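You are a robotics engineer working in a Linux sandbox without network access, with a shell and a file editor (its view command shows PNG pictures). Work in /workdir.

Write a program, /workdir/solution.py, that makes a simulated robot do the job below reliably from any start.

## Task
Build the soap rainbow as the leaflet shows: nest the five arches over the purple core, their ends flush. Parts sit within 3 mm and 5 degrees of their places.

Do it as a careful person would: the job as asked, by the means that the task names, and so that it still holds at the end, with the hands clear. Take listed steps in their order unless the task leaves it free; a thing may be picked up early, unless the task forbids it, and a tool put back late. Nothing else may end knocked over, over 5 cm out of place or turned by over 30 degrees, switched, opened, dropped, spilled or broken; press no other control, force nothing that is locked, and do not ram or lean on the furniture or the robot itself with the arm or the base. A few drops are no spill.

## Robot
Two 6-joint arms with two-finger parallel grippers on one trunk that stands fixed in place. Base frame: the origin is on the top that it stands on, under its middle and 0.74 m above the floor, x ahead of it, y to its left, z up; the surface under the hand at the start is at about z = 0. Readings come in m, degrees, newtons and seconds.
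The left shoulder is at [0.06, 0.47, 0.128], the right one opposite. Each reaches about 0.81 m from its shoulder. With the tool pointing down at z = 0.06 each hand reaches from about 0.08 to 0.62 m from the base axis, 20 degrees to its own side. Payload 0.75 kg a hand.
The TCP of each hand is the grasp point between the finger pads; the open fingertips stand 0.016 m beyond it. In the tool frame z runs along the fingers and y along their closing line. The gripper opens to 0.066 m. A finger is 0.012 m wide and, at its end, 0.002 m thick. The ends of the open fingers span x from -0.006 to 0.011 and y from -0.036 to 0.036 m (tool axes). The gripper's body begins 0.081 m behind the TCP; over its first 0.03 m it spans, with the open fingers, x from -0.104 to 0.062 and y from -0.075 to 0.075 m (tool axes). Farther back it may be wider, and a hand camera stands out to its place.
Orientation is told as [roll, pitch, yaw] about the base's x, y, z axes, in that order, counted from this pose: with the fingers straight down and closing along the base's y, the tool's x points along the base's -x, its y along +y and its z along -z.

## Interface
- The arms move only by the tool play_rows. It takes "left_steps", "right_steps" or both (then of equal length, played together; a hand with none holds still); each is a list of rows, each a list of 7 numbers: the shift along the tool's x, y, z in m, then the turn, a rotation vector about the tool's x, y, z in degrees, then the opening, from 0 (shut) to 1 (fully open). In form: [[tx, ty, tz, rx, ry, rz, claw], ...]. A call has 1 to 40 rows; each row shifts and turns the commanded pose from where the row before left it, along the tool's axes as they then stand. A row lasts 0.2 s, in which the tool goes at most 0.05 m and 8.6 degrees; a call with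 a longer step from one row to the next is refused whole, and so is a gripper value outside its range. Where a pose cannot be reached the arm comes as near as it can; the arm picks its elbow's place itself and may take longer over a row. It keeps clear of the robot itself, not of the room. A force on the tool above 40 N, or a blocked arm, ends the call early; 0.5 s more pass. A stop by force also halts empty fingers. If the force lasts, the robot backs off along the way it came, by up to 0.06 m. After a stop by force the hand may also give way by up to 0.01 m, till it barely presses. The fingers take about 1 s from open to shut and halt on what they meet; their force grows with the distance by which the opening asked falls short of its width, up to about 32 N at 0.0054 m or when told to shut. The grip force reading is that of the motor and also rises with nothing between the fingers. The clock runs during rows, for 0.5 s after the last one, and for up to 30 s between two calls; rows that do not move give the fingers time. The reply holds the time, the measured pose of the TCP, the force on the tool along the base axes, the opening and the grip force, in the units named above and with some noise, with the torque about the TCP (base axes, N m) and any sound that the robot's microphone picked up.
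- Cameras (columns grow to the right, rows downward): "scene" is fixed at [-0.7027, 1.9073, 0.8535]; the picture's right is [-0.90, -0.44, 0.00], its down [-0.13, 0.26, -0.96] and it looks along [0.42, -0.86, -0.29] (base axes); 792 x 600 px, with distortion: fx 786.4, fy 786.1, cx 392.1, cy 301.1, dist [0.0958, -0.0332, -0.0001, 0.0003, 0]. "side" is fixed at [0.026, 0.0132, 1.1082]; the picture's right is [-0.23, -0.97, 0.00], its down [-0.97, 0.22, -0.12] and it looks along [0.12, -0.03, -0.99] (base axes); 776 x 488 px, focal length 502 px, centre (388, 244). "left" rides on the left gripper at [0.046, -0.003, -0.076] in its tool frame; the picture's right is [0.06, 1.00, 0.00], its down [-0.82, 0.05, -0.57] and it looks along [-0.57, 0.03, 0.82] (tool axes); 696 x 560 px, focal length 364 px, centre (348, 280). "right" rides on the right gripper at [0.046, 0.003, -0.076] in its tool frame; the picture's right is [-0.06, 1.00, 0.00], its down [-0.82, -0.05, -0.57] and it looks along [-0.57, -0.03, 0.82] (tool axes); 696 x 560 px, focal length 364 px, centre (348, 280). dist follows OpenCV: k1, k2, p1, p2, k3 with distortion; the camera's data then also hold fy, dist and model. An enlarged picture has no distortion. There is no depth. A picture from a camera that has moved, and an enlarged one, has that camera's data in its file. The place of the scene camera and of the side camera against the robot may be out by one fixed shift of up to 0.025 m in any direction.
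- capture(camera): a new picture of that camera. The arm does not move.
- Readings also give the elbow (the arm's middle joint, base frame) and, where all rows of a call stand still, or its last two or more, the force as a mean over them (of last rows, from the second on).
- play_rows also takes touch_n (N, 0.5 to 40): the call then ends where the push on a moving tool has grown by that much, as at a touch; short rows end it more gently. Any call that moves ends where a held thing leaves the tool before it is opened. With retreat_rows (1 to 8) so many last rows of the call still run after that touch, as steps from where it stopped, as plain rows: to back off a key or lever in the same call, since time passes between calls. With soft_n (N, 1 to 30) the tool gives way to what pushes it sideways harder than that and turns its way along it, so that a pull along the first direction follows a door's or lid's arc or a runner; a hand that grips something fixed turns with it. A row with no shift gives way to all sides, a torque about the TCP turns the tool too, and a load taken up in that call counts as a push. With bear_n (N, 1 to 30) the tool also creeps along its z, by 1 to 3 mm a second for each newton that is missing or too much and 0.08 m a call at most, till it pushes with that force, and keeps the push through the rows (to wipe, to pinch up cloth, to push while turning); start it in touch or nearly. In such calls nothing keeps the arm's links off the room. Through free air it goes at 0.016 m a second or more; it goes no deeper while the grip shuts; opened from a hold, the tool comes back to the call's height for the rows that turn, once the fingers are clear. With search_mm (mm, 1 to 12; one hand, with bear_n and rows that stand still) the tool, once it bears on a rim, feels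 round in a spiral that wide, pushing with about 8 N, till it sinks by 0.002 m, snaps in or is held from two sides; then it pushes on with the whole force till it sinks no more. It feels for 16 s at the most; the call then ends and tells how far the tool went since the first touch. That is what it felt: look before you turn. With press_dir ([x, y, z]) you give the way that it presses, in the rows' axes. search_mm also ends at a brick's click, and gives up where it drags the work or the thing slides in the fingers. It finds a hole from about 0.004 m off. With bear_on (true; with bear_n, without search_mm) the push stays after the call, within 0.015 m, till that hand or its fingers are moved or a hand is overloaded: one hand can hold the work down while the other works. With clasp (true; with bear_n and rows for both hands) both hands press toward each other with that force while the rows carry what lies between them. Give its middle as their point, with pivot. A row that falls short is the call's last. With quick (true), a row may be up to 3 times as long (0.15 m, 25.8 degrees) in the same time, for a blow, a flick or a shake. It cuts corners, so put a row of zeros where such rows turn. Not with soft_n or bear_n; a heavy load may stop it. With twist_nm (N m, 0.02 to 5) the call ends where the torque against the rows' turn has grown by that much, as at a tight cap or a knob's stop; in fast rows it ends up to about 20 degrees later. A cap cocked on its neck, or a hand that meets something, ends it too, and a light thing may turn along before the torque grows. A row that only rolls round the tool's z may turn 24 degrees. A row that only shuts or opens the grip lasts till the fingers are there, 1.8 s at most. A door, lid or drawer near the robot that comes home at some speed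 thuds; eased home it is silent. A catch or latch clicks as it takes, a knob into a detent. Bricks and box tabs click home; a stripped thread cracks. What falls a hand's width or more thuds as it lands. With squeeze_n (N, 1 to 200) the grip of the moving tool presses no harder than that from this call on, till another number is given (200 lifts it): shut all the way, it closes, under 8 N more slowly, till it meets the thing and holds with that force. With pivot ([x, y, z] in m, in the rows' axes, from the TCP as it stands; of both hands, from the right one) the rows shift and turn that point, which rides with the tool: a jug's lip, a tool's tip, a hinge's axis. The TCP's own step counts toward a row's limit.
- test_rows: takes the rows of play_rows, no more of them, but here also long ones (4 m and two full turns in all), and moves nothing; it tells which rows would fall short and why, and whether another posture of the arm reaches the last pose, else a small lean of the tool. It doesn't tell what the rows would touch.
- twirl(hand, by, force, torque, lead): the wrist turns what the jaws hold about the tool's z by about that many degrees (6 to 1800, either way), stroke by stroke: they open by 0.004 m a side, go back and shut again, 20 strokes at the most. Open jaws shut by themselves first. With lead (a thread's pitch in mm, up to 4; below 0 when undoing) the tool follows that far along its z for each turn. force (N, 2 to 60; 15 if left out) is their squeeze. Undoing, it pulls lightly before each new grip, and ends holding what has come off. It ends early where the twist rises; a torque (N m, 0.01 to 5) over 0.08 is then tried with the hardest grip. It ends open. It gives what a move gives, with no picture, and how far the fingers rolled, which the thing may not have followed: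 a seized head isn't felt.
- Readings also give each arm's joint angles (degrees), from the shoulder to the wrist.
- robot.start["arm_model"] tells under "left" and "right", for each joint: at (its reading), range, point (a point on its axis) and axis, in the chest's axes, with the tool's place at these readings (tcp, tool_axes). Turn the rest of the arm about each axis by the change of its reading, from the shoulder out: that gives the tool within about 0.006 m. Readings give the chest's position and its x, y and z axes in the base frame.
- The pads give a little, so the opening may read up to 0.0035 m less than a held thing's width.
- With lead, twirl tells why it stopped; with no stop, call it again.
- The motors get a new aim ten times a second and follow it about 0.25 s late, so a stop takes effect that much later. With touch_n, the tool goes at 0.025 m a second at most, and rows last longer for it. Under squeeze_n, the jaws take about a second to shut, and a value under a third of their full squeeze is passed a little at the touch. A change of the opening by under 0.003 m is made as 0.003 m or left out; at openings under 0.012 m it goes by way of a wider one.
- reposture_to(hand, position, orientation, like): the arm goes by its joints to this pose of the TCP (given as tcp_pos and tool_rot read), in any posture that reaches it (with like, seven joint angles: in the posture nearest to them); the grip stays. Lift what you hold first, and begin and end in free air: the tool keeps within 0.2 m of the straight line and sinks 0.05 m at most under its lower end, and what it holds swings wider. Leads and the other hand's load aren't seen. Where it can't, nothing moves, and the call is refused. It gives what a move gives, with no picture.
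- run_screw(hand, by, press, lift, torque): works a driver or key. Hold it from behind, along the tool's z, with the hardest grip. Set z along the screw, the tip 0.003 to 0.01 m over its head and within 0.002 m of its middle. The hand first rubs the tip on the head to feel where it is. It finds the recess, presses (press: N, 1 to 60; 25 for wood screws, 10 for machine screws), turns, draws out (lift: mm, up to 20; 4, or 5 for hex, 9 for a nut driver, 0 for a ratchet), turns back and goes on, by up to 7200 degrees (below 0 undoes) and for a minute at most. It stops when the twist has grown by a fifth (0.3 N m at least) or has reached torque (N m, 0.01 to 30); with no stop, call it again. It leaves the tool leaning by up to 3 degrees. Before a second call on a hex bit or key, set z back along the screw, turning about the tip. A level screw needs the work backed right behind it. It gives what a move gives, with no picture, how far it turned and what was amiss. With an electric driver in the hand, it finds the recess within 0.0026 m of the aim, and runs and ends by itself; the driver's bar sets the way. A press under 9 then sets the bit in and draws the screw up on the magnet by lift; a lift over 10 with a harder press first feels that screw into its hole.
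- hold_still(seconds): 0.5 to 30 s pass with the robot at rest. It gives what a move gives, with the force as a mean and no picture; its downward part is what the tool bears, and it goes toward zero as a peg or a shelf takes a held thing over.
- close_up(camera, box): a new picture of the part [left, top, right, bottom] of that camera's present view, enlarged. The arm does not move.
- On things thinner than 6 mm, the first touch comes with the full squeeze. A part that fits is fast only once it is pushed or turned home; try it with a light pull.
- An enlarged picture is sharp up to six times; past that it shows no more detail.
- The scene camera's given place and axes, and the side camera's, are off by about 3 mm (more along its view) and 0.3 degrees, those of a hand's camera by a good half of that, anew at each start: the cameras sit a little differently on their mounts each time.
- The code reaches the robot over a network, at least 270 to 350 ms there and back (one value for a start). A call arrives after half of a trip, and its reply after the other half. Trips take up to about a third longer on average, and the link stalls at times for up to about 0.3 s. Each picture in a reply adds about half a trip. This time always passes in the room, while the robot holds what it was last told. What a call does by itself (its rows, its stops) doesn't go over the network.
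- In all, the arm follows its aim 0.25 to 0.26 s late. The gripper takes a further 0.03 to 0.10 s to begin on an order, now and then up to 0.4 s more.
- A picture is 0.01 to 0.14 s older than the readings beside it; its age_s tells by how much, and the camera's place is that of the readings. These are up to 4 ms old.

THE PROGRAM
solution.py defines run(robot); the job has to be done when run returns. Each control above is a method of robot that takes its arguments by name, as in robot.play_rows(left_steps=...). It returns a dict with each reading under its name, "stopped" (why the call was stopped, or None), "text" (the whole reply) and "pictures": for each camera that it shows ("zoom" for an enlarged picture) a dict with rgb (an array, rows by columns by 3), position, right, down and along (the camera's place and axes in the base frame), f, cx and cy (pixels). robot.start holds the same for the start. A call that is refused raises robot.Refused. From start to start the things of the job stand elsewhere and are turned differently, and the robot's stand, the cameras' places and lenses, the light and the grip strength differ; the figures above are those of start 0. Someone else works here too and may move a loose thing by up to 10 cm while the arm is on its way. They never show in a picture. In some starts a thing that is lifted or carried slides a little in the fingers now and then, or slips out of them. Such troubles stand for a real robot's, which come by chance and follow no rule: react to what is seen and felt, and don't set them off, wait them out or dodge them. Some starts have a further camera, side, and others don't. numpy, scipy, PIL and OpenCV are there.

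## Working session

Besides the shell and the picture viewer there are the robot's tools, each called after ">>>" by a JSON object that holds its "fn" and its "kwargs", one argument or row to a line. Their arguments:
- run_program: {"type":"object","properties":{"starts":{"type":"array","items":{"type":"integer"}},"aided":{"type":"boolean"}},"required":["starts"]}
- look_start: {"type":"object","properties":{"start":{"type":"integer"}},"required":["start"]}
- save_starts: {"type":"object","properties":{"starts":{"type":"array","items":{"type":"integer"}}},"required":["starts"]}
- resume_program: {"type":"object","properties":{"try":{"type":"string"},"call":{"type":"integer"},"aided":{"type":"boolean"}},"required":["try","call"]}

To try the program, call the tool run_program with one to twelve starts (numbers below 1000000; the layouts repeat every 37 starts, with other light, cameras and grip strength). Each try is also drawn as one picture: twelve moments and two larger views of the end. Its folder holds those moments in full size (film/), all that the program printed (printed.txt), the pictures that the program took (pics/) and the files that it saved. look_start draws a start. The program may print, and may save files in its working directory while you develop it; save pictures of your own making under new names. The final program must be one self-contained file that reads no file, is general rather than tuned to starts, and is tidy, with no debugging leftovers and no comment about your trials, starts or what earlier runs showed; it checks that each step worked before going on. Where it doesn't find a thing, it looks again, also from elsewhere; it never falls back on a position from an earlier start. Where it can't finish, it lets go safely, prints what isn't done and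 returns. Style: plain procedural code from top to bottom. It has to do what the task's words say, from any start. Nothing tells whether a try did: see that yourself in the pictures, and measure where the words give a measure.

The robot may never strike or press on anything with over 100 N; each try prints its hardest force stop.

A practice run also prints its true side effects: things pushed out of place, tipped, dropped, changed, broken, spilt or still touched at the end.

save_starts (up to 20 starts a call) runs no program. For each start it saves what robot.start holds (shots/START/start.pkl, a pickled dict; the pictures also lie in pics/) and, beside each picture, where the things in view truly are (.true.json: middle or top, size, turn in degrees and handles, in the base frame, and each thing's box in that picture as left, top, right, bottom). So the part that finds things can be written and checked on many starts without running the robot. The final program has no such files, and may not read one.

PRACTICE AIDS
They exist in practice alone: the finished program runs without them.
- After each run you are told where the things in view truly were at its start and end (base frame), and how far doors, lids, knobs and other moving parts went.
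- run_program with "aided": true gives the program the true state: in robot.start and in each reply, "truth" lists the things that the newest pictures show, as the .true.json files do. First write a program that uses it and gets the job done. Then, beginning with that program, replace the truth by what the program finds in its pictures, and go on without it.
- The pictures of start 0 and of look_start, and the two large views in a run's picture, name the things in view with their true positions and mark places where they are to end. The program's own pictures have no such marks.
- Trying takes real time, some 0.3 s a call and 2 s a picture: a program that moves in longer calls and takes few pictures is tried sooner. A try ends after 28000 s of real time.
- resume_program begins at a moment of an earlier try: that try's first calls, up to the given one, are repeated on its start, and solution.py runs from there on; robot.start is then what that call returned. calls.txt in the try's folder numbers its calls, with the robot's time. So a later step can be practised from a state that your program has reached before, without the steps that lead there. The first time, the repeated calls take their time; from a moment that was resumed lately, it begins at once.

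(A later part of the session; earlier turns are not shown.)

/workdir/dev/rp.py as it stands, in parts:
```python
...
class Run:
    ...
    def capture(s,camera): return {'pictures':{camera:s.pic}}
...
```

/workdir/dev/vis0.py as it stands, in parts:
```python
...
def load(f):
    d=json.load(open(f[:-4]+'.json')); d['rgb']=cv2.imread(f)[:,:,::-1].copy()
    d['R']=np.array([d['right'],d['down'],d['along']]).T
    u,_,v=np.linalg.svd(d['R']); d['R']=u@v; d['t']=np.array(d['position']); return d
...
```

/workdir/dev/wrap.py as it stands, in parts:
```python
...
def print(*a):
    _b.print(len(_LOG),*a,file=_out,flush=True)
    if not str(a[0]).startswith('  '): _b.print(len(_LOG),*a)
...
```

>>> {"fn": "run_program", "kwargs": {
  "starts": [200,201,202,203,204,205,206,207,208,209,210,211]
}}

```text
start 200: the program ran to its end; ended at 597 s after 190 calls; force stops 0; side effects: none; picture: runs/029_start200/film.png
truly, at the start (base frame, m): blue soap arch middle [0.363, -0.305, 0.013], turned 91.0 degrees; green soap arch middle [0.227, 0.076, 0.017], turned 148.0 degrees; yellow soap arch middle [0.387, -0.081, 0.02], turned 21.0 degrees; orange soap arch middle [0.22, -0.341, 0.024], turned -178.0 degrees; red soap arch middle [0.366, 0.035, 0.027], turned 71.0 degrees; rainbow mould middle [0.24, -0.1, 0.02], turned -90.0 degrees; clamp frame middle [0.29, 0.188, 0.004], turned 0.0 degrees; rainbow leaflet middle [0.564, -0.103, 0.133], turned -94.0 degrees; teal letter block middle [0.315, 0.27, 0.021], turned -90.0 degrees; letter rack middle [0.315, 0.36, 0.006], turned -90.0 degrees; soap stamp body middle [0.217, 0.36, 0.02], turned -90.0 degrees; orange letter block middle [0.315, 0.39, 0.021], turned -90.0 degrees; stamp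 leaflet middle [0.529, 0.36, 0.133], turned -90.0 degrees
truly, at the end (base frame, m): blue soap arch middle [0.24, -0.099, 0.033], turned 90.0 degrees; green soap arch middle [0.239, -0.098, 0.037], turned -90.0 degrees; yellow soap arch middle [0.239, -0.098, 0.04], turned -90.0 degrees; orange soap arch middle [0.239, -0.098, 0.044], turned -90.0 degrees; red soap arch middle [0.24, -0.098, 0.047], turned 90.0 degrees; orange letter block middle [0.315, 0.39, 0.021], turned -90.0 degrees; purple letter block middle [0.315, 0.42, 0.021], turned -90.0 degrees; green letter block middle [0.315, 0.45, 0.021], turned -90.0 degrees; soap stamp body middle [0.217, 0.36, 0.02], turned -90.0 degrees; letter rack middle [0.315, 0.36, 0.006], turned -90.0 degrees; teal letter block middle [0.315, 0.27, 0.021], turned -90.0 degrees; stamp leaflet middle [0.529, 0.36, 0.133], turned -90.0 degrees; clamp frame middle [0.29, 0.188, 0.004], turned 0.0 degrees; rainbow mould middle [0.24, -0.099, 0.02], turned -90.0 degrees; rainbow leaflet middle [0.564, -0.103, 0.133], turned -94.0 degrees
The rainbow is built.

start 201: the program ran to its end; ended at 759 s after 236 calls; force stops 0; side effects: none; picture: runs/029_start201/film.png
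truly, at the start (base frame, m): blue soap arch middle [0.113, -0.102, 0.013], turned -23.0 degrees; green soap arch middle [0.132, 0.062, 0.017], turned -141.0 degrees; yellow soap arch middle [0.333, -0.266, 0.02], turned 38.0 degrees; orange soap arch middle [0.274, -0.406, 0.024], turned 21.0 degrees; red soap arch middle [0.317, 0.053, 0.027], turned -174.0 degrees; stamp leaflet middle [0.529, 0.36, 0.133], turned -90.0 degrees; green letter block middle [0.315, 0.45, 0.021], turned -90.0 degrees; purple letter block middle [0.315, 0.42, 0.021], turned -90.0 degrees; orange letter block middle [0.315, 0.39, 0.021], turned -90.0 degrees; blue letter block middle [0.315, 0.36, 0.021], turned -90.0 degrees; yellow letter block middle [0.315, 0.33, 0.021], turned -90.0 degrees; letter rack middle [0.315, 0.36, 0.006], turned -90.0 degrees; red letter block middle [0.315, 0.3, 0.021], turned -90.0 degrees; teal letter block middle [0.315, 0.27, 0.021], turned -90.0 degrees; soap stamp body middle [0.217, 0.36, 0.02], turned -90.0 degrees; rainbow leaflet middle [0.546, -0.157, 0.133], turned -84.0 degrees
truly, at the end (base frame, m): blue soap arch middle [0.239, -0.101, 0.033], turned 90.0 degrees; green soap arch middle [0.239, -0.101, 0.037], turned 90.0 degrees; yellow soap arch middle [0.24, -0.1, 0.04], turned 90.0 degrees; orange soap arch middle [0.24, -0.1, 0.044], turned 90.0 degrees; red soap arch middle [0.24, -0.1, 0.047], turned -90.0 degrees; orange letter block middle [0.315, 0.39, 0.021], turned -90.0 degrees; purple letter block middle [0.315, 0.42, 0.021], turned -90.0 degrees; blue letter block middle [0.315, 0.36, 0.021], turned -90.0 degrees; green letter block middle [0.315, 0.45, 0.021], turned -90.0 degrees; yellow letter block middle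 [0.315, 0.33, 0.021], turned -90.0 degrees; soap stamp body middle [0.217, 0.36, 0.02], turned -90.0 degrees; letter rack middle [0.315, 0.36, 0.006], turned -90.0 degrees; red letter block middle [0.315, 0.3, 0.021], turned -90.0 degrees; teal letter block middle [0.315, 0.27, 0.021], turned -90.0 degrees; stamp leaflet middle [0.529, 0.36, 0.133], turned -90.0 degrees; clamp frame middle [0.29, 0.188, 0.004], turned 0.0 degrees
A move was cut short: stopped in row 24 (right hand): the held thing left the tool; the commanded pose is now the measured one
The blue arch is not where it should be; looking for it.
The rainbow is built.

start 202: the program ran to its end; ended at 816 s after 282 calls; force stops 0; side effects: none; picture: runs/029_start202/film.png
truly, at the start (base frame, m): blue soap arch middle [0.344, -0.057, 0.013], turned 114.0 degrees; green soap arch middle [0.106, -0.004, 0.017], turned 24.0 degrees; yellow soap arch middle [0.303, -0.235, 0.02], turned -98.0 degrees; orange soap arch middle [0.13, -0.211, 0.024], turned -111.0 degrees; red soap arch middle [0.308, 0.098, 0.027], turned 51.0 degrees; rainbow mould middle [0.24, -0.1, 0.02], turned -90.0 degrees; clamp frame middle [0.29, 0.188, 0.004], turned 0.0 degrees; rainbow leaflet middle [0.574, -0.121, 0.133], turned -99.0 degrees; teal letter block middle [0.315, 0.27, 0.021], turned -90.0 degrees; red letter block middle [0.315, 0.3, 0.021], turned -90.0 degrees; yellow letter block middle [0.315, 0.33, 0.021], turned -90.0 degrees; blue letter block middle [0.315, 0.36, 0.021], turned -90.0 degrees; letter rack middle [0.315, 0.36, 0.006], turned -90.0 degrees; soap stamp body middle [0.217, 0.36, 0.02], turned -90.0 degrees; orange letter block middle [0.315, 0.39, 0.021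], turned -90.0 degrees; stamp leaflet middle [0.529, 0.36, 0.133], turned -90.0 degrees
truly, at the end (base frame, m): blue soap arch middle [0.24, -0.101, 0.033], turned 90.0 degrees; green soap arch middle [0.24, -0.101, 0.037], turned -90.0 degrees; yellow soap arch middle [0.238, -0.102, 0.04], turned 90.0 degrees; orange soap arch middle [0.24, -0.101, 0.044], turned -90.0 degrees; red soap arch middle [0.238, -0.101, 0.047], turned -90.0 degrees; orange letter block middle [0.315, 0.39, 0.021], turned -90.0 degrees; purple letter block middle [0.315, 0.42, 0.021], turned -90.0 degrees; blue letter block middle [0.315, 0.36, 0.021], turned -90.0 degrees; green letter block middle [0.315, 0.45, 0.021], turned -90.0 degrees; yellow letter block middle [0.315, 0.33, 0.021], turned -90.0 degrees; soap stamp body middle [0.217, 0.36, 0.02], turned -90.0 degrees; letter rack middle [0.315, 0.36, 0.006], turned -90.0 degrees; red letter block middle [0.315, 0.3, 0.021], turned -90.0 degrees; teal letter block middle [0.315, 0.27, 0.021], turned -90.0 degrees; stamp leaflet middle [0.529, 0.36, 0.133], turned -90.0 degrees; clamp frame middle [0.29, 0.188, 0.004], turned 0.0 degrees
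A move was cut short: stopped in row 7 (right hand): the held thing left the tool; the commanded pose is now the measured one
The green arch is not where it should be; looking for it.
A move was cut short: stopped in row 8 (right hand): the held thing left the tool; the commanded pose is now the measured one
The yellow arch is not where it should be; looking for it.
A move was cut short: stopped in row 9 (right hand): the held thing left the tool; the commanded pose is now the measured one
The red arch is not where it should be; looking for it.
The rainbow is built.

start 203: the program ran to its end; ended at 515 s after 174 calls; force stops 0; side effects: none; picture: runs/029_start203/film.png
truly, at the start (base frame, m): blue soap arch middle [0.313, -0.165, 0.013], turned -23.0 degrees; green soap arch middle [0.29, 0.007, 0.017], turned -16.0 degrees; yellow soap arch middle [0.304, -0.29, 0.02], turned -178.0 degrees; orange soap arch middle [0.243, -0.438, 0.024], turned 72.0 degrees; red soap arch middle [0.173, -0.008, 0.027], turned -19.0 degrees; stamp leaflet middle [0.479, 0.26, 0.133], turned -90.0 degrees; green letter block middle [0.265, 0.35, 0.021], turned -90.0 degrees; rainbow leaflet middle [0.514, -0.297, 0.133], turned -92.0 degrees; purple letter block middle [0.265, 0.32, 0.021], turned -90.0 degrees; orange letter block middle [0.265, 0.29, 0.021], turned -90.0 degrees; blue letter block middle [0.265, 0.26, 0.021], turned -90.0 degrees; letter rack middle [0.265, 0.26, 0.006], turned -90.0 degrees; yellow letter block middle [0.265, 0.23, 0.021], turned -90.0 degrees; red letter block middle [0.265, 0.2, 0.021], turned -90.0 degrees; rainbow mould middle [0.19, -0.2, 0.02], turned -90.0 degrees; soap stamp body middle [0.167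, 0.26, 0.02], turned -90.0 degrees
truly, at the end (base frame, m): blue soap arch middle [0.19, -0.2, 0.033], turned -90.0 degrees; green soap arch middle [0.19, -0.2, 0.037], turned -91.0 degrees; yellow soap arch middle [0.189, -0.199, 0.04], turned -91.0 degrees; orange soap arch middle [0.19, -0.199, 0.044], turned 89.0 degrees; red soap arch middle [0.191, -0.199, 0.047], turned -90.0 degrees; green letter block middle [0.265, 0.35, 0.021], turned -90.0 degrees; purple letter block middle [0.265, 0.32, 0.021], turned -90.0 degrees; orange letter block middle [0.265, 0.29, 0.021], turned -90.0 degrees; blue letter block middle [0.265, 0.26, 0.021], turned -90.0 degrees; letter rack middle [0.265, 0.26, 0.006], turned -90.0 degrees; yellow letter block middle [0.265, 0.23, 0.021], turned -90.0 degrees; soap stamp body middle [0.167, 0.26, 0.02], turned -90.0 degrees; stamp leaflet middle [0.479, 0.26, 0.133], turned -90.0 degrees; red letter block middle [0.265, 0.2, 0.021], turned -90.0 degrees; rainbow leaflet middle [0.514, -0.297, 0.133], turned -92.0 degrees; rainbow mould middle [0.19, -0.2, 0.02], turned -90.0 degrees
The rainbow is built.

start 204: the program ran to its end; ended at 932 s after 273 calls; force stops 0; side effects: none; picture: runs/029_start204/film.png
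truly, at the start (base frame, m): blue soap arch middle [0.379, 0.062, 0.013], turned -175.0 degrees; green soap arch middle [0.134, -0.039, 0.017], turned -119.0 degrees; yellow soap arch middle [0.369, -0.12, 0.02], turned -57.0 degrees; orange soap arch middle [0.337, -0.302, 0.024], turned -55.0 degrees; red soap arch middle [0.312, 0.09, 0.027], turned -95.0 degrees; clamp frame middle [0.29, 0.188, 0.004], turned 0.0 degrees; rainbow mould middle [0.24, -0.1, 0.02], turned -90.0 degrees; teal letter block middle [0.315, 0.27, 0.021], turned -90.0 degrees; red letter block middle [0.315, 0.3, 0.021], turned -90.0 degrees; rainbow leaflet middle [0.571, -0.17, 0.133], turned -94.0 degrees; yellow letter block middle [0.315, 0.33, 0.021], turned -90.0 degrees; blue letter block middle [0.315, 0.36, 0.021], turned -90.0 degrees; letter rack middle [0.315, 0.36, 0.006], turned -90.0 degrees; stamp leaflet middle [0.529, 0.36, 0.133], turned -90.0 degrees; orange letter block middle [0.315, 0.39, 0.021], turned -90.0 degrees; soap stamp body middle [0.217, 0.36, 0.02], turned -90.0 degrees
truly, at the end (base frame, m): blue soap arch middle [0.239, -0.101, 0.033], turned 90.0 degrees; green soap arch middle [0.238, -0.1, 0.037], turned -90.0 degrees; yellow soap arch middle [0.24, -0.101, 0.04], turned -90.0 degrees; orange soap arch middle [0.239, -0.101, 0.044], turned -90.0 degrees; red soap arch middle [0.238, -0.101, 0.047], turned 90.0 degrees; orange letter block middle [0.315, 0.39, 0.021], turned -90.0 degrees; purple letter block middle [0.315, 0.42, 0.021], turned -90.0 degrees; blue letter block middle [0.315, 0.36, 0.021], turned -90.0 degrees; yellow letter block middle [0.315, 0.33, 0.021], turned -90.0 degrees; soap stamp body middle [0.217, 0.36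, 0.02], turned -90.0 degrees; letter rack middle [0.315, 0.36, 0.006], turned -90.0 degrees; red letter block middle [0.315, 0.3, 0.021], turned -90.0 degrees; teal letter block middle [0.315, 0.27, 0.021], turned -90.0 degrees; stamp leaflet middle [0.529, 0.36, 0.133], turned -90.0 degrees; clamp frame middle [0.29, 0.188, 0.004], turned 0.0 degrees; rainbow mould middle [0.239, -0.101, 0.02], turned -90.0 degrees
The rainbow is built.

start 205: the program ran to its end; ended at 832 s after 259 calls; force stops 0; side effects: none; picture: runs/029_start205/film.png
truly, at the start (base frame, m): blue soap arch middle [0.071, -0.086, 0.013], turned -89.0 degrees; green soap arch middle [0.119, -0.011, 0.017], turned 106.0 degrees; yellow soap arch middle [0.362, 0.019, 0.02], turned 37.0 degrees; orange soap arch middle [0.329, -0.32, 0.024], turned 162.0 degrees; red soap arch middle [0.237, 0.079, 0.027], turned -17.0 degrees; rainbow mould middle [0.24, -0.1, 0.02], turned -90.0 degrees; clamp frame middle [0.29, 0.188, 0.004], turned 0.0 degrees; rainbow leaflet middle [0.54, -0.126, 0.133], turned -92.0 degrees; teal letter block middle [0.315, 0.27, 0.021], turned -90.0 degrees; red letter block middle [0.315, 0.3, 0.021], turned -90.0 degrees; yellow letter block middle [0.315, 0.33, 0.021], turned -90.0 degrees; blue letter block middle [0.315, 0.36, 0.021], turned -90.0 degrees; letter rack middle [0.315, 0.36, 0.006], turned -90.0 degrees; soap stamp body middle [0.217, 0.36, 0.02], turned -90.0 degrees; orange letter block middle [0.315, 0.39, 0.021], turned -90.0 degrees; stamp leaflet middle [0.529, 0.36, 0.133], turned -90.0 degrees
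truly, at the end (base frame, m): blue soap arch middle [0.24, -0.101, 0.033], turned -90.0 degrees; green soap arch middle [0.238, -0.101, 0.037], turned -90.0 degrees; yellow soap arch middle [0.239, -0.102, 0.04], turned -90.0 degrees; orange soap arch middle [0.238, -0.102, 0.044], turned 90.0 degrees; red soap arch middle [0.238, -0.101, 0.047], turned -90.0 degrees; orange letter block middle [0.315, 0.39, 0.021], turned -90.0 degrees; purple letter block middle [0.315, 0.42, 0.021], turned -90.0 degrees; blue letter block middle [0.315, 0.36, 0.021], turned -90.0 degrees; green letter block middle [0.315, 0.45, 0.021], turned -90.0 degrees; yellow letter block middle [0.315, 0.33, 0.021], turned -90.0 degrees; soap stamp body middle [0.217, 0.36, 0.02], turned -90.0 degrees; letter rack middle [0.315, 0.36, 0.006], turned -90.0 degrees; red letter block middle [0.315, 0.3, 0.021], turned -90.0 degrees; teal letter block middle [0.315, 0.27, 0.021], turned -90.0 degrees; stamp leaflet middle [0.529, 0.36, 0.133], turned -90.0 degrees; clamp frame middle [0.29, 0.188, 0.004], turned 0.0 degrees
The rainbow is built.

start 206: the program ran to its end; ended at 694 s after 237 calls; force stops 0; side effects: none; picture: runs/029_start206/film.png
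truly, at the start (base frame, m): blue soap arch middle [0.176, -0.268, 0.013], turned -46.0 degrees; green soap arch middle [0.211, 0.035, 0.017], turned 148.0 degrees; yellow soap arch middle [0.108, 0.027, 0.02], turned -90.0 degrees; orange soap arch middle [0.305, -0.267, 0.024], turned -98.0 degrees; red soap arch middle [0.337, 0.083, 0.027], turned 160.0 degrees; green letter block middle [0.315, 0.45, 0.021], turned -90.0 degrees; purple letter block middle [0.315, 0.42, 0.021], turned -90.0 degrees; stamp leaflet middle [0.529, 0.36, 0.133], turned -90.0 degrees; orange letter block middle [0.315, 0.39, 0.021], turned -90.0 degrees; blue letter block middle [0.315, 0.36, 0.021], turned -90.0 degrees; letter rack middle [0.315, 0.36, 0.006], turned -90.0 degrees; yellow letter block middle [0.315, 0.33, 0.021], turned -90.0 degrees; red letter block middle [0.315, 0.3, 0.021], turned -90.0 degrees; teal letter block middle [0.315, 0.27, 0.021], turned -90.0 degrees; soap stamp body middle [0.217, 0.36, 0.02], turned -90.0 degrees; clamp frame middle [0.29, 0.188, 0.004], turned 0.0 degrees
truly, at the end (base frame, m): blue soap arch middle [0.241, -0.099, 0.033], turned -90.0 degrees; green soap arch middle [0.24, -0.098, 0.037], turned 90.0 degrees; yellow soap arch middle [0.24, -0.098, 0.04], turned -91.0 degrees; orange soap arch middle [0.239, -0.098, 0.044], turned -90.0 degrees; red soap arch middle [0.24, -0.099, 0.047], turned -91.0 degrees; orange letter block middle [0.315, 0.39, 0.021], turned -90.0 degrees; purple letter block middle [0.315, 0.42, 0.021], turned -90.0 degrees; blue letter block middle [0.315, 0.36, 0.021], turned -90.0 degrees; green letter block middle [0.315, 0.45, 0.021], turned -90.0 degrees; yellow letter block middle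 [0.315, 0.33, 0.021], turned -90.0 degrees; soap stamp body middle [0.217, 0.36, 0.02], turned -90.0 degrees; letter rack middle [0.315, 0.36, 0.006], turned -90.0 degrees; red letter block middle [0.315, 0.3, 0.021], turned -90.0 degrees; teal letter block middle [0.315, 0.27, 0.021], turned -90.0 degrees; stamp leaflet middle [0.529, 0.36, 0.133], turned -90.0 degrees; clamp frame middle [0.29, 0.188, 0.004], turned 0.0 degrees
The rainbow is built.

start 207: the program ran to its end; ended at 890 s after 271 calls; force stops 0; side effects: none; picture: runs/029_start207/film.png
truly, at the start (base frame, m): blue soap arch middle [0.128, -0.177, 0.013], turned -68.0 degrees; green soap arch middle [0.151, 0.027, 0.017], turned 38.0 degrees; yellow soap arch middle [0.282, 0.037, 0.02], turned 29.0 degrees; orange soap arch middle [0.36, -0.33, 0.024], turned 28.0 degrees; red soap arch middle [0.237, -0.286, 0.027], turned 39.0 degrees; green letter block middle [0.315, 0.45, 0.021], turned -90.0 degrees; purple letter block middle [0.315, 0.42, 0.021], turned -90.0 degrees; stamp leaflet middle [0.529, 0.36, 0.133], turned -90.0 degrees; orange letter block middle [0.315, 0.39, 0.021], turned -90.0 degrees; blue letter block middle [0.315, 0.36, 0.021], turned -90.0 degrees; letter rack middle [0.315, 0.36, 0.006], turned -90.0 degrees; yellow letter block middle [0.315, 0.33, 0.021], turned -90.0 degrees; red letter block middle [0.315, 0.3, 0.021], turned -90.0 degrees; teal letter block middle [0.315, 0.27, 0.021], turned -90.0 degrees; soap stamp body middle [0.217, 0.36, 0.02], turned -90.0 degrees; clamp frame middle [0.29, 0.188, 0.004], turned 0.0 degrees
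truly, at the end (base frame, m): blue soap arch middle [0.24, -0.099, 0.033], turned 90.0 degrees; green soap arch middle [0.239, -0.098, 0.037], turned 90.0 degrees; yellow soap arch middle [0.239, -0.098, 0.04], turned -90.0 degrees; orange soap arch middle [0.24, -0.098, 0.044], turned 90.0 degrees; red soap arch middle [0.239, -0.099, 0.048], turned 90.0 degrees; orange letter block middle [0.315, 0.39, 0.021], turned -90.0 degrees; purple letter block middle [0.315, 0.42, 0.021], turned -90.0 degrees; blue letter block middle [0.315, 0.36, 0.021], turned -90.0 degrees; green letter block middle [0.315, 0.45, 0.021], turned -90.0 degrees; yellow letter block middle [0.315, 0.33, 0.021], turned -90.0 degrees; soap stamp body middle [0.217, 0.36, 0.02], turned -90.0 degrees; letter rack middle [0.315, 0.36, 0.006], turned -90.0 degrees; red letter block middle [0.315, 0.3, 0.021], turned -90.0 degrees; teal letter block middle [0.315, 0.27, 0.021], turned -90.0 degrees; stamp leaflet middle [0.529, 0.36, 0.133], turned -90.0 degrees; clamp frame middle [0.29, 0.188, 0.004], turned 0.0 degrees
The blue arch is not where it should be; looking for it.
The rainbow is built.

start 208: the program ran to its end; ended at 583 s after 191 calls; force stops 0; side effects: none; picture: runs/029_start208/film.png
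truly, at the start (base frame, m): blue soap arch middle [0.293, -0.358, 0.013], turned -159.0 degrees; green soap arch middle [0.36, -0.243, 0.017], turned -128.0 degrees; yellow soap arch middle [0.39, -0.344, 0.02], turned 125.0 degrees; orange soap arch middle [0.067, -0.175, 0.024], turned -171.0 degrees; red soap arch middle [0.385, -0.093, 0.027], turned -168.0 degrees; green letter block middle [0.315, 0.35, 0.021], turned -90.0 degrees; purple letter block middle [0.315, 0.32, 0.021], turned -90.0 degrees; orange letter block middle [0.315, 0.29, 0.021], turned -90.0 degrees; stamp leaflet middle [0.529, 0.26, 0.133], turned -90.0 degrees; blue letter block middle [0.315, 0.26, 0.021], turned -90.0 degrees; letter rack middle [0.315, 0.26, 0.006], turned -90.0 degrees; yellow letter block middle [0.315, 0.23, 0.021], turned -90.0 degrees; soap stamp body middle [0.217, 0.26, 0.02], turned -90.0 degrees; red letter block middle [0.315, 0.2, 0.021], turned -90.0 degrees; teal letter block middle [0.315, 0.17, 0.021], turned -90.0 degrees; rainbow mould middle [0.24, -0.2, 0.02], turned -90.0 degrees
truly, at the end (base frame, m): blue soap arch middle [0.239, -0.199, 0.033], turned -90.0 degrees; green soap arch middle [0.241, -0.199, 0.037], turned -90.0 degrees; yellow soap arch middle [0.241, -0.199, 0.04], turned 90.0 degrees; orange soap arch middle [0.241, -0.199, 0.044], turned 90.0 degrees; red soap arch middle [0.241, -0.199, 0.047], turned -90.0 degrees; green letter block middle [0.315, 0.35, 0.021], turned -90.0 degrees; purple letter block middle [0.315, 0.32, 0.021], turned -90.0 degrees; orange letter block middle [0.315, 0.29, 0.021], turned -90.0 degrees; blue letter block middle [0.315, 0.26, 0.021], turned -90.0 degrees; soap stamp body middle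 [0.217, 0.26, 0.02], turned -90.0 degrees; letter rack middle [0.315, 0.26, 0.006], turned -90.0 degrees; yellow letter block middle [0.315, 0.23, 0.021], turned -90.0 degrees; rainbow mould middle [0.24, -0.2, 0.02], turned -90.0 degrees; red letter block middle [0.315, 0.2, 0.021], turned -90.0 degrees; teal letter block middle [0.315, 0.17, 0.021], turned -90.0 degrees; stamp leaflet middle [0.529, 0.26, 0.133], turned -90.0 degrees
The rainbow is built.

start 209: the program ran to its end; ended at 521 s after 182 calls; force stops 0; side effects: none; picture: runs/029_start209/film.png
truly, at the start (base frame, m): blue soap arch middle [0.224, 0.008, 0.013], turned 99.0 degrees; green soap arch middle [0.326, 0.0, 0.017], turned 122.0 degrees; yellow soap arch middle [0.365, -0.211, 0.02], turned 47.0 degrees; orange soap arch middle [0.205, -0.314, 0.024], turned 44.0 degrees; red soap arch middle [0.039, -0.204, 0.027], turned -139.0 degrees; green letter block middle [0.315, 0.4, 0.021], turned -90.0 degrees; stamp leaflet middle [0.529, 0.31, 0.133], turned -90.0 degrees; purple letter block middle [0.315, 0.37, 0.021], turned -90.0 degrees; orange letter block middle [0.315, 0.34, 0.021], turned -90.0 degrees; blue letter block middle [0.315, 0.31, 0.021], turned -90.0 degrees; letter rack middle [0.315, 0.31, 0.006], turned -90.0 degrees; yellow letter block middle [0.315, 0.28, 0.021], turned -90.0 degrees; red letter block middle [0.315, 0.25, 0.021], turned -90.0 degrees; soap stamp body middle [0.217, 0.31, 0.02], turned -90.0 degrees; teal letter block middle [0.315, 0.22, 0.021], turned -90.0 degrees; rainbow mould middle [0.24, -0.15, 0.02], turned -90.0 degrees
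truly, at the end (base frame, m): blue soap arch middle [0.238, -0.151, 0.033], turned 90.0 degrees; green soap arch middle [0.238, -0.151, 0.037], turned 90.0 degrees; yellow soap arch middle [0.239, -0.151, 0.04], turned 90.0 degrees; orange soap arch middle [0.238, -0.152, 0.044], turned 90.0 degrees; red soap arch middle [0.239, -0.152, 0.047], turned -90.0 degrees; green letter block middle [0.315, 0.4, 0.021], turned -90.0 degrees; purple letter block middle [0.315, 0.37, 0.021], turned -90.0 degrees; orange letter block middle [0.315, 0.34, 0.021], turned -90.0 degrees; blue letter block middle [0.315, 0.31, 0.021], turned -90.0 degrees; soap stamp body middle [0.217, 0.31, 0.02], turned -90.0 degrees; yellow letter block middle [0.315, 0.28, 0.021], turned -90.0 degrees; letter rack middle [0.315, 0.31, 0.006], turned -90.0 degrees; red letter block middle [0.315, 0.25, 0.021], turned -90.0 degrees; teal letter block middle [0.315, 0.22, 0.021], turned -90.0 degrees; stamp leaflet middle [0.529, 0.31, 0.133], turned -90.0 degrees; rainbow mould middle [0.239, -0.151, 0.02], turned -90.0 degrees
The rainbow is built.

start 210: the program ran to its end; ended at 778 s after 259 calls; force stops 0; side effects: none; picture: runs/029_start210/film.png
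truly, at the start (base frame, m): blue soap arch middle [0.221, -0.292, 0.013], turned -106.0 degrees; green soap arch middle [0.353, 0.068, 0.017], turned -62.0 degrees; yellow soap arch middle [0.153, 0.051, 0.02], turned -85.0 degrees; orange soap arch middle [0.343, -0.277, 0.024], turned 135.0 degrees; red soap arch middle [0.104, -0.079, 0.027], turned -62.0 degrees; stamp leaflet middle [0.529, 0.36, 0.133], turned -90.0 degrees; green letter block middle [0.315, 0.45, 0.021], turned -90.0 degrees; purple letter block middle [0.315, 0.42, 0.021], turned -90.0 degrees; orange letter block middle [0.315, 0.39, 0.021], turned -90.0 degrees; blue letter block middle [0.315, 0.36, 0.021], turned -90.0 degrees; letter rack middle [0.315, 0.36, 0.006], turned -90.0 degrees; yellow letter block middle [0.315, 0.33, 0.021], turned -90.0 degrees; red letter block middle [0.315, 0.3, 0.021], turned -90.0 degrees; teal letter block middle [0.315, 0.27, 0.021], turned -90.0 degrees; soap stamp body middle [0.217, 0.36, 0.02], turned -90.0 degrees; rainbow leaflet middle [0.538, -0.122, 0.133], turned -85.0 degrees
truly, at the end (base frame, m): blue soap arch middle [0.238, -0.102, 0.033], turned 90.0 degrees; green soap arch middle [0.239, -0.102, 0.037], turned -90.0 degrees; yellow soap arch middle [0.238, -0.103, 0.04], turned -90.0 degrees; orange soap arch middle [0.239, -0.102, 0.044], turned 90.0 degrees; red soap arch middle [0.239, -0.102, 0.047], turned -90.0 degrees; orange letter block middle [0.315, 0.39, 0.021], turned -90.0 degrees; purple letter block middle [0.315, 0.42, 0.021], turned -90.0 degrees; blue letter block middle [0.315, 0.36, 0.021], turned -90.0 degrees; green letter block middle [0.315, 0.45, 0.021], turned -90.0 degrees; yellow letter block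 middle [0.315, 0.33, 0.021], turned -90.0 degrees; soap stamp body middle [0.217, 0.36, 0.02], turned -90.0 degrees; letter rack middle [0.315, 0.36, 0.006], turned -90.0 degrees; red letter block middle [0.315, 0.3, 0.021], turned -90.0 degrees; teal letter block middle [0.315, 0.27, 0.021], turned -90.0 degrees; stamp leaflet middle [0.529, 0.36, 0.133], turned -90.0 degrees; clamp frame middle [0.29, 0.188, 0.004], turned 0.0 degrees
A move was cut short: stopped in row 7 (right hand): the held thing left the tool; the commanded pose is now the measured one
The blue arch is not where it should be; looking for it.
A move was cut short: stopped in row 19 (right hand): the held thing left the tool; the commanded pose is now the measured one
The red arch is not where it should be; looking for it.
The rainbow is built.

start 211: the program ran to its end; ended at 805 s after 253 calls; force stops 0; side effects: none; picture: runs/029_start211/film.png
truly, at the start (base frame, m): blue soap arch middle [0.027, -0.32, 0.013], turned -22.0 degrees; green soap arch middle [0.083, -0.076, 0.017], turned 118.0 degrees; yellow soap arch middle [0.196, -0.335, 0.02], turned 167.0 degrees; orange soap arch middle [0.272, -0.357, 0.024], turned 94.0 degrees; red soap arch middle [0.323, -0.189, 0.027], turned 113.0 degrees; stamp leaflet middle [0.479, 0.26, 0.133], turned -90.0 degrees; green letter block middle [0.265, 0.35, 0.021], turned -90.0 degrees; purple letter block middle [0.265, 0.32, 0.021], turned -90.0 degrees; rainbow leaflet middle [0.485, -0.229, 0.133], turned -88.0 degrees; orange letter block middle [0.265, 0.29, 0.021], turned -90.0 degrees; blue letter block middle [0.265, 0.26, 0.021], turned -90.0 degrees; letter rack middle [0.265, 0.26, 0.006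], turned -90.0 degrees; yellow letter block middle [0.265, 0.23, 0.021], turned -90.0 degrees; red letter block middle [0.265, 0.2, 0.021], turned -90.0 degrees; soap stamp body middle [0.167, 0.26, 0.02], turned -90.0 degrees; rainbow mould middle [0.19, -0.2, 0.02], turned -90.0 degrees
truly, at the end (base frame, m): blue soap arch middle [0.19, -0.199, 0.033], turned -90.0 degrees; green soap arch middle [0.19, -0.199, 0.037], turned 89.0 degrees; yellow soap arch middle [0.19, -0.198, 0.04], turned -91.0 degrees; orange soap arch middle [0.189, -0.198, 0.044], turned 90.0 degrees; red soap arch middle [0.19, -0.199, 0.048], turned 90.0 degrees; green letter block middle [0.265, 0.35, 0.021], turned -90.0 degrees; purple letter block middle [0.265, 0.32, 0.021], turned -90.0 degrees; orange letter block middle [0.265, 0.29, 0.021], turned -90.0 degrees; blue letter block middle [0.265, 0.26, 0.021], turned -90.0 degrees; letter rack middle [0.265, 0.26, 0.006], turned -90.0 degrees; yellow letter block middle [0.265, 0.23, 0.021], turned -90.0 degrees; stamp leaflet middle [0.479, 0.26, 0.133], turned -90.0 degrees; soap stamp body middle [0.167, 0.26, 0.02], turned -90.0 degrees; red letter block middle [0.265, 0.2, 0.021], turned -90.0 degrees; rainbow mould middle [0.19, -0.2, 0.02], turned -90.0 degrees; rainbow leaflet middle [0.485, -0.229, 0.133], turned -88.0 degrees
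The rainbow is built.
```

View /workdir/runs/029_start210/film.png

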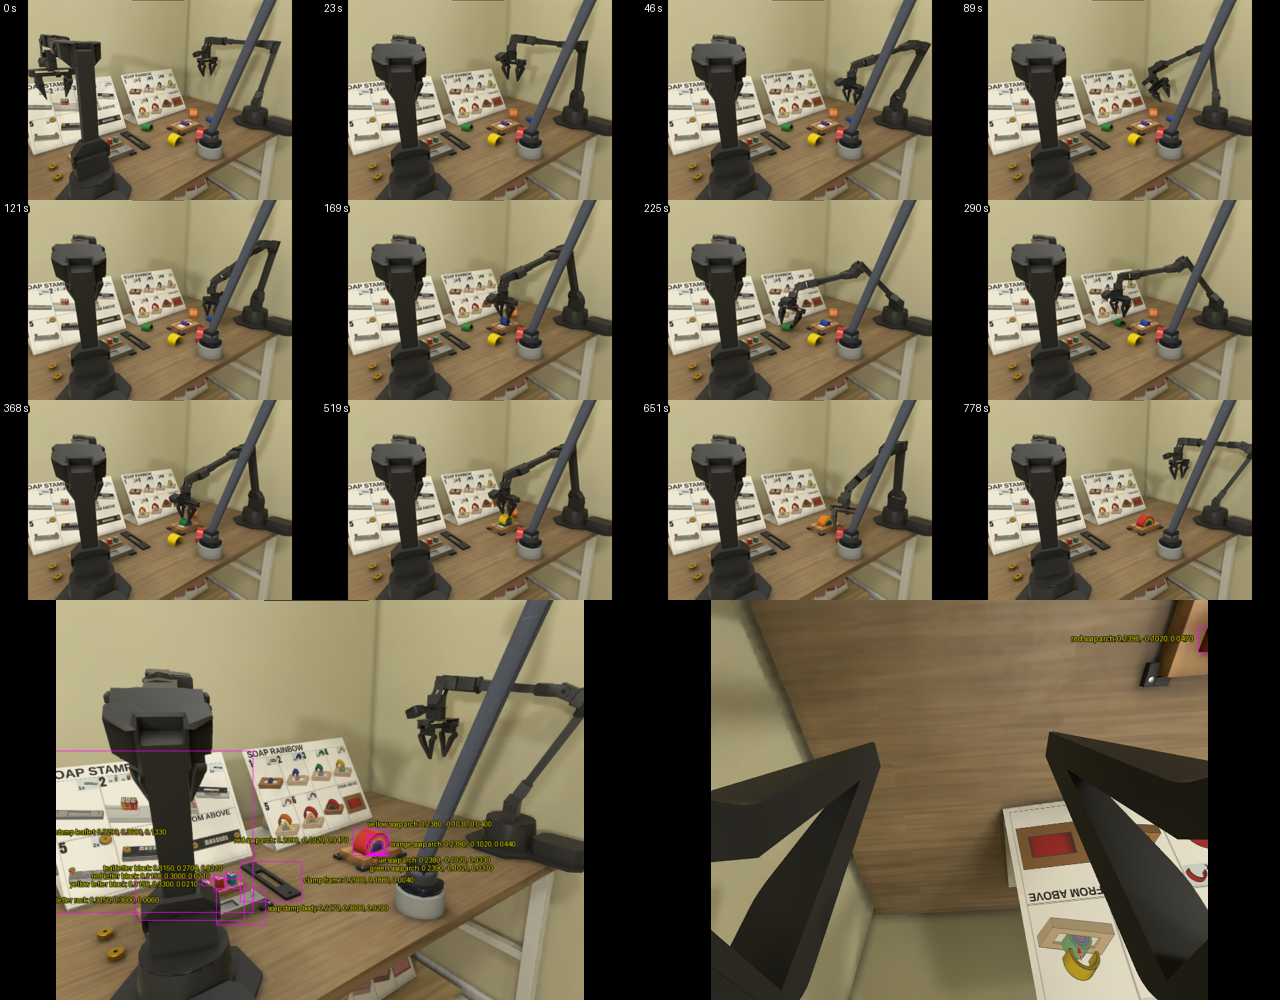

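```bash
cd /workdir && ls runs/029_start210 runs/029_start210/film && tail -8 runs/029_start210/calls.txt | cut -c1-200 && ls runs/029_start210/pics | tail -6 && python3 - <<'E'
import pickle,glob,numpy as np
for r in sorted(glob.glob('runs/028_start*')):
    s,L=pickle.load(open(r+'/log.pkl','rb'))
    seq=[]; last={}
    for i,d in enumerate(L):
        for t in d.get('truth',[]):
            last[t['name']]=t
            if t['name']=='rainbow mould':
                c=tuple(round(x*1e3) for x in t['centre'][:2])+(t['yaw'],)
                if not seq or seq[-1][1]!=c: seq.append((i,c))
    m0=np.array(seq[0][1][:2]); m=np.array(seq[-1][1][:2])
    A=[np.array(last[n+' soap arch']['centre'][:2])*1e3 for n in('blue','green','yellow','orange','red')]
    print(r[-3:], 'mould shift',m-m0, 'n',len(seq),'max rel %.1f'%max(np.linalg.norm(a-m) for a in A),'max abs %.1f'%max(np.linalg.norm(a-m0) for a in A), [(i,tuple(int(v) for v in np.array(c[:2])-m0)) for i,c in seq[1:8]])
E
```

```text
runs/029_start210:
calls.txt
film
film.png
pics
printed.txt
solution.py

runs/029_start210/film:
00_0s.png
01_23s.png
02_46s.png
03_89s.png
04_121s.png
05_169s.png
06_225s.png
07_290s.png
08_368s.png
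09_519s.png
10_651s.png
11_778s.png
252 761.2 s capture
253 764.3 s play_rows
254 764.7 s capture
255 768.1 s play_rows
256 768.6 s capture
257 773.2 s play_rows
258 773.6 s capture
259 777.9 s play_rows
300_right.json
300_right.png
302_right.json
302_right.png
305_right.json
305_right.png
100 mould shift [0 0] n 1 max rel 1.4 max abs 1.4 []
101 mould shift [-1 -1] n 3 max rel 1.4 max abs 2.8 [(71, (-1, 0)), (145, (-1, -1))]
102 mould shift [0 0] n 2 max rel 2.2 max abs 2.2 [(136, (0, 0))]
103 mould shift [-1  0] n 3 max rel 1.0 max abs 2.0 [(93, (-1, -1)), (224, (-1, 0))]
104 mould shift [0 0] n 1 max rel 1.4 max abs 1.4 []
105 mould shift [ 0 -1] n 2 max rel 1.0 max abs 1.4 [(73, (0, -1))]
106 mould shift [-1  0] n 2 max rel 1.0 max abs 1.4 [(265, (-1, 0))]
107 mould shift [0 0] n 3 max rel 1.4 max abs 1.4 [(192, (0, 1)), (258, (0, 0))]
108 mould shift [0 1] n 2 max rel 1.4 max abs 2.2 [(221, (0, 1))]
109 mould shift [0 1] n 4 max rel 1.4 max abs 2.2 [(130, (0, -1)), (138, (0, 0)), (175, (0, 1))]
110 mould shift [0 1] n 2 max rel 1.0 max abs 1.4 [(51, (0, 1))]
111 mould shift [0 0] n 1 max rel 1.4 max abs 1.4 []
```

```bash
cd /workdir && cp solution.py v/final_029.py && cat > solution.py <<'E'
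def run(robot):
    for reply in (robot.start, robot.capture(camera="right")):
        for t in reply.get("truth", []):
            if "arch" in t["name"] or "mould" in t["name"]:
                print(t["name"], t["centre"], t["yaw"], t["tilt"])
E
```

```text
(no output)
```

>>> {"fn": "resume_program", "kwargs": {
  "try": "029_start210",
  "call": 258,
  "aided": true
}}

```text
start 210: the program ran to its end; ended at 774 s after 1 calls; force stops 0; side effects: none; picture: runs/030_start210/film.png
truly, at the start (base frame, m): blue soap arch middle [0.221, -0.292, 0.013], turned -106.0 degrees; green soap arch middle [0.353, 0.068, 0.017], turned -62.0 degrees; yellow soap arch middle [0.153, 0.051, 0.02], turned -85.0 degrees; orange soap arch middle [0.343, -0.277, 0.024], turned 135.0 degrees; red soap arch middle [0.104, -0.079, 0.027], turned -62.0 degrees; stamp leaflet middle [0.529, 0.36, 0.133], turned -90.0 degrees; green letter block middle [0.315, 0.45, 0.021], turned -90.0 degrees; purple letter block middle [0.315, 0.42, 0.021], turned -90.0 degrees; orange letter block middle [0.315, 0.39, 0.021], turned -90.0 degrees; blue letter block middle [0.315, 0.36, 0.021], turned -90.0 degrees; letter rack middle [0.315, 0.36, 0.006], turned -90.0 degrees; yellow letter block middle [0.315, 0.33, 0.021], turned -90.0 degrees; red letter block middle [0.315, 0.3, 0.021], turned -90.0 degrees; teal letter block middle [0.315, 0.27, 0.021], turned -90.0 degrees; soap stamp body middle [0.217, 0.36, 0.02], turned -90.0 degrees; rainbow leaflet middle [0.538, -0.122, 0.133], turned -85.0 degrees
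truly, at the end (base frame, m): blue soap arch middle [0.238, -0.102, 0.033], turned 90.0 degrees; green soap arch middle [0.239, -0.102, 0.037], turned -90.0 degrees; yellow soap arch middle [0.238, -0.103, 0.04], turned -90.0 degrees; orange soap arch middle [0.239, -0.102, 0.044], turned 90.0 degrees; red soap arch middle [0.239, -0.102, 0.047], turned -90.0 degrees; rainbow mould middle [0.239, -0.101, 0.02], turned -90.0 degrees; orange letter block middle [0.315, 0.39, 0.021], turned -90.0 degrees; purple letter block middle [0.315, 0.42, 0.021], turned -90.0 degrees; blue letter block middle [0.315, 0.36, 0.021], turned -90.0 degrees; green letter block middle [0.315, 0.45, 0.021], turned -90.0 degrees; yellow letter block middle [0.315, 0.33, 0.021], turned -90.0 degrees; soap stamp body middle [0.217, 0.36, 0.02], turned -90.0 degrees; letter rack middle [0.315, 0.36, 0.006], turned -90.0 degrees; red letter block middle [0.315, 0.3, 0.021], turned -90.0 degrees; teal letter block middle [0.315, 0.27, 0.021], turned -90.0 degrees; rainbow leaflet middle [0.538, -0.122, 0.133], turned -85.0 degrees
blue soap arch [0.238, -0.102, 0.033] 90.0 0
green soap arch [0.239, -0.102, 0.037] -90.0 0
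yellow soap arch [0.238, -0.103, 0.04] -90.0 0
orange soap arch [0.239, -0.102, 0.044] 90.0 0
red soap arch [0.239, -0.102, 0.047] -90.0 0
rainbow mould [0.239, -0.101, 0.02] -90.0 0
blue soap arch [0.238, -0.102, 0.033] 90.0 0
green soap arch [0.239, -0.102, 0.037] -90.0 0
yellow soap arch [0.238, -0.103, 0.04] -90.0 0
orange soap arch [0.239, -0.102, 0.044] 90.0 0
red soap arch [0.239, -0.102, 0.047] -90.0 0
rainbow mould [0.239, -0.101, 0.02] -90.0 0
```

```bash
cd /workdir && cp v/final_029.py solution.py && md5sum solution.py
```

```text
223dd56df9b4ddd504304054e6276c74  solution.py
```

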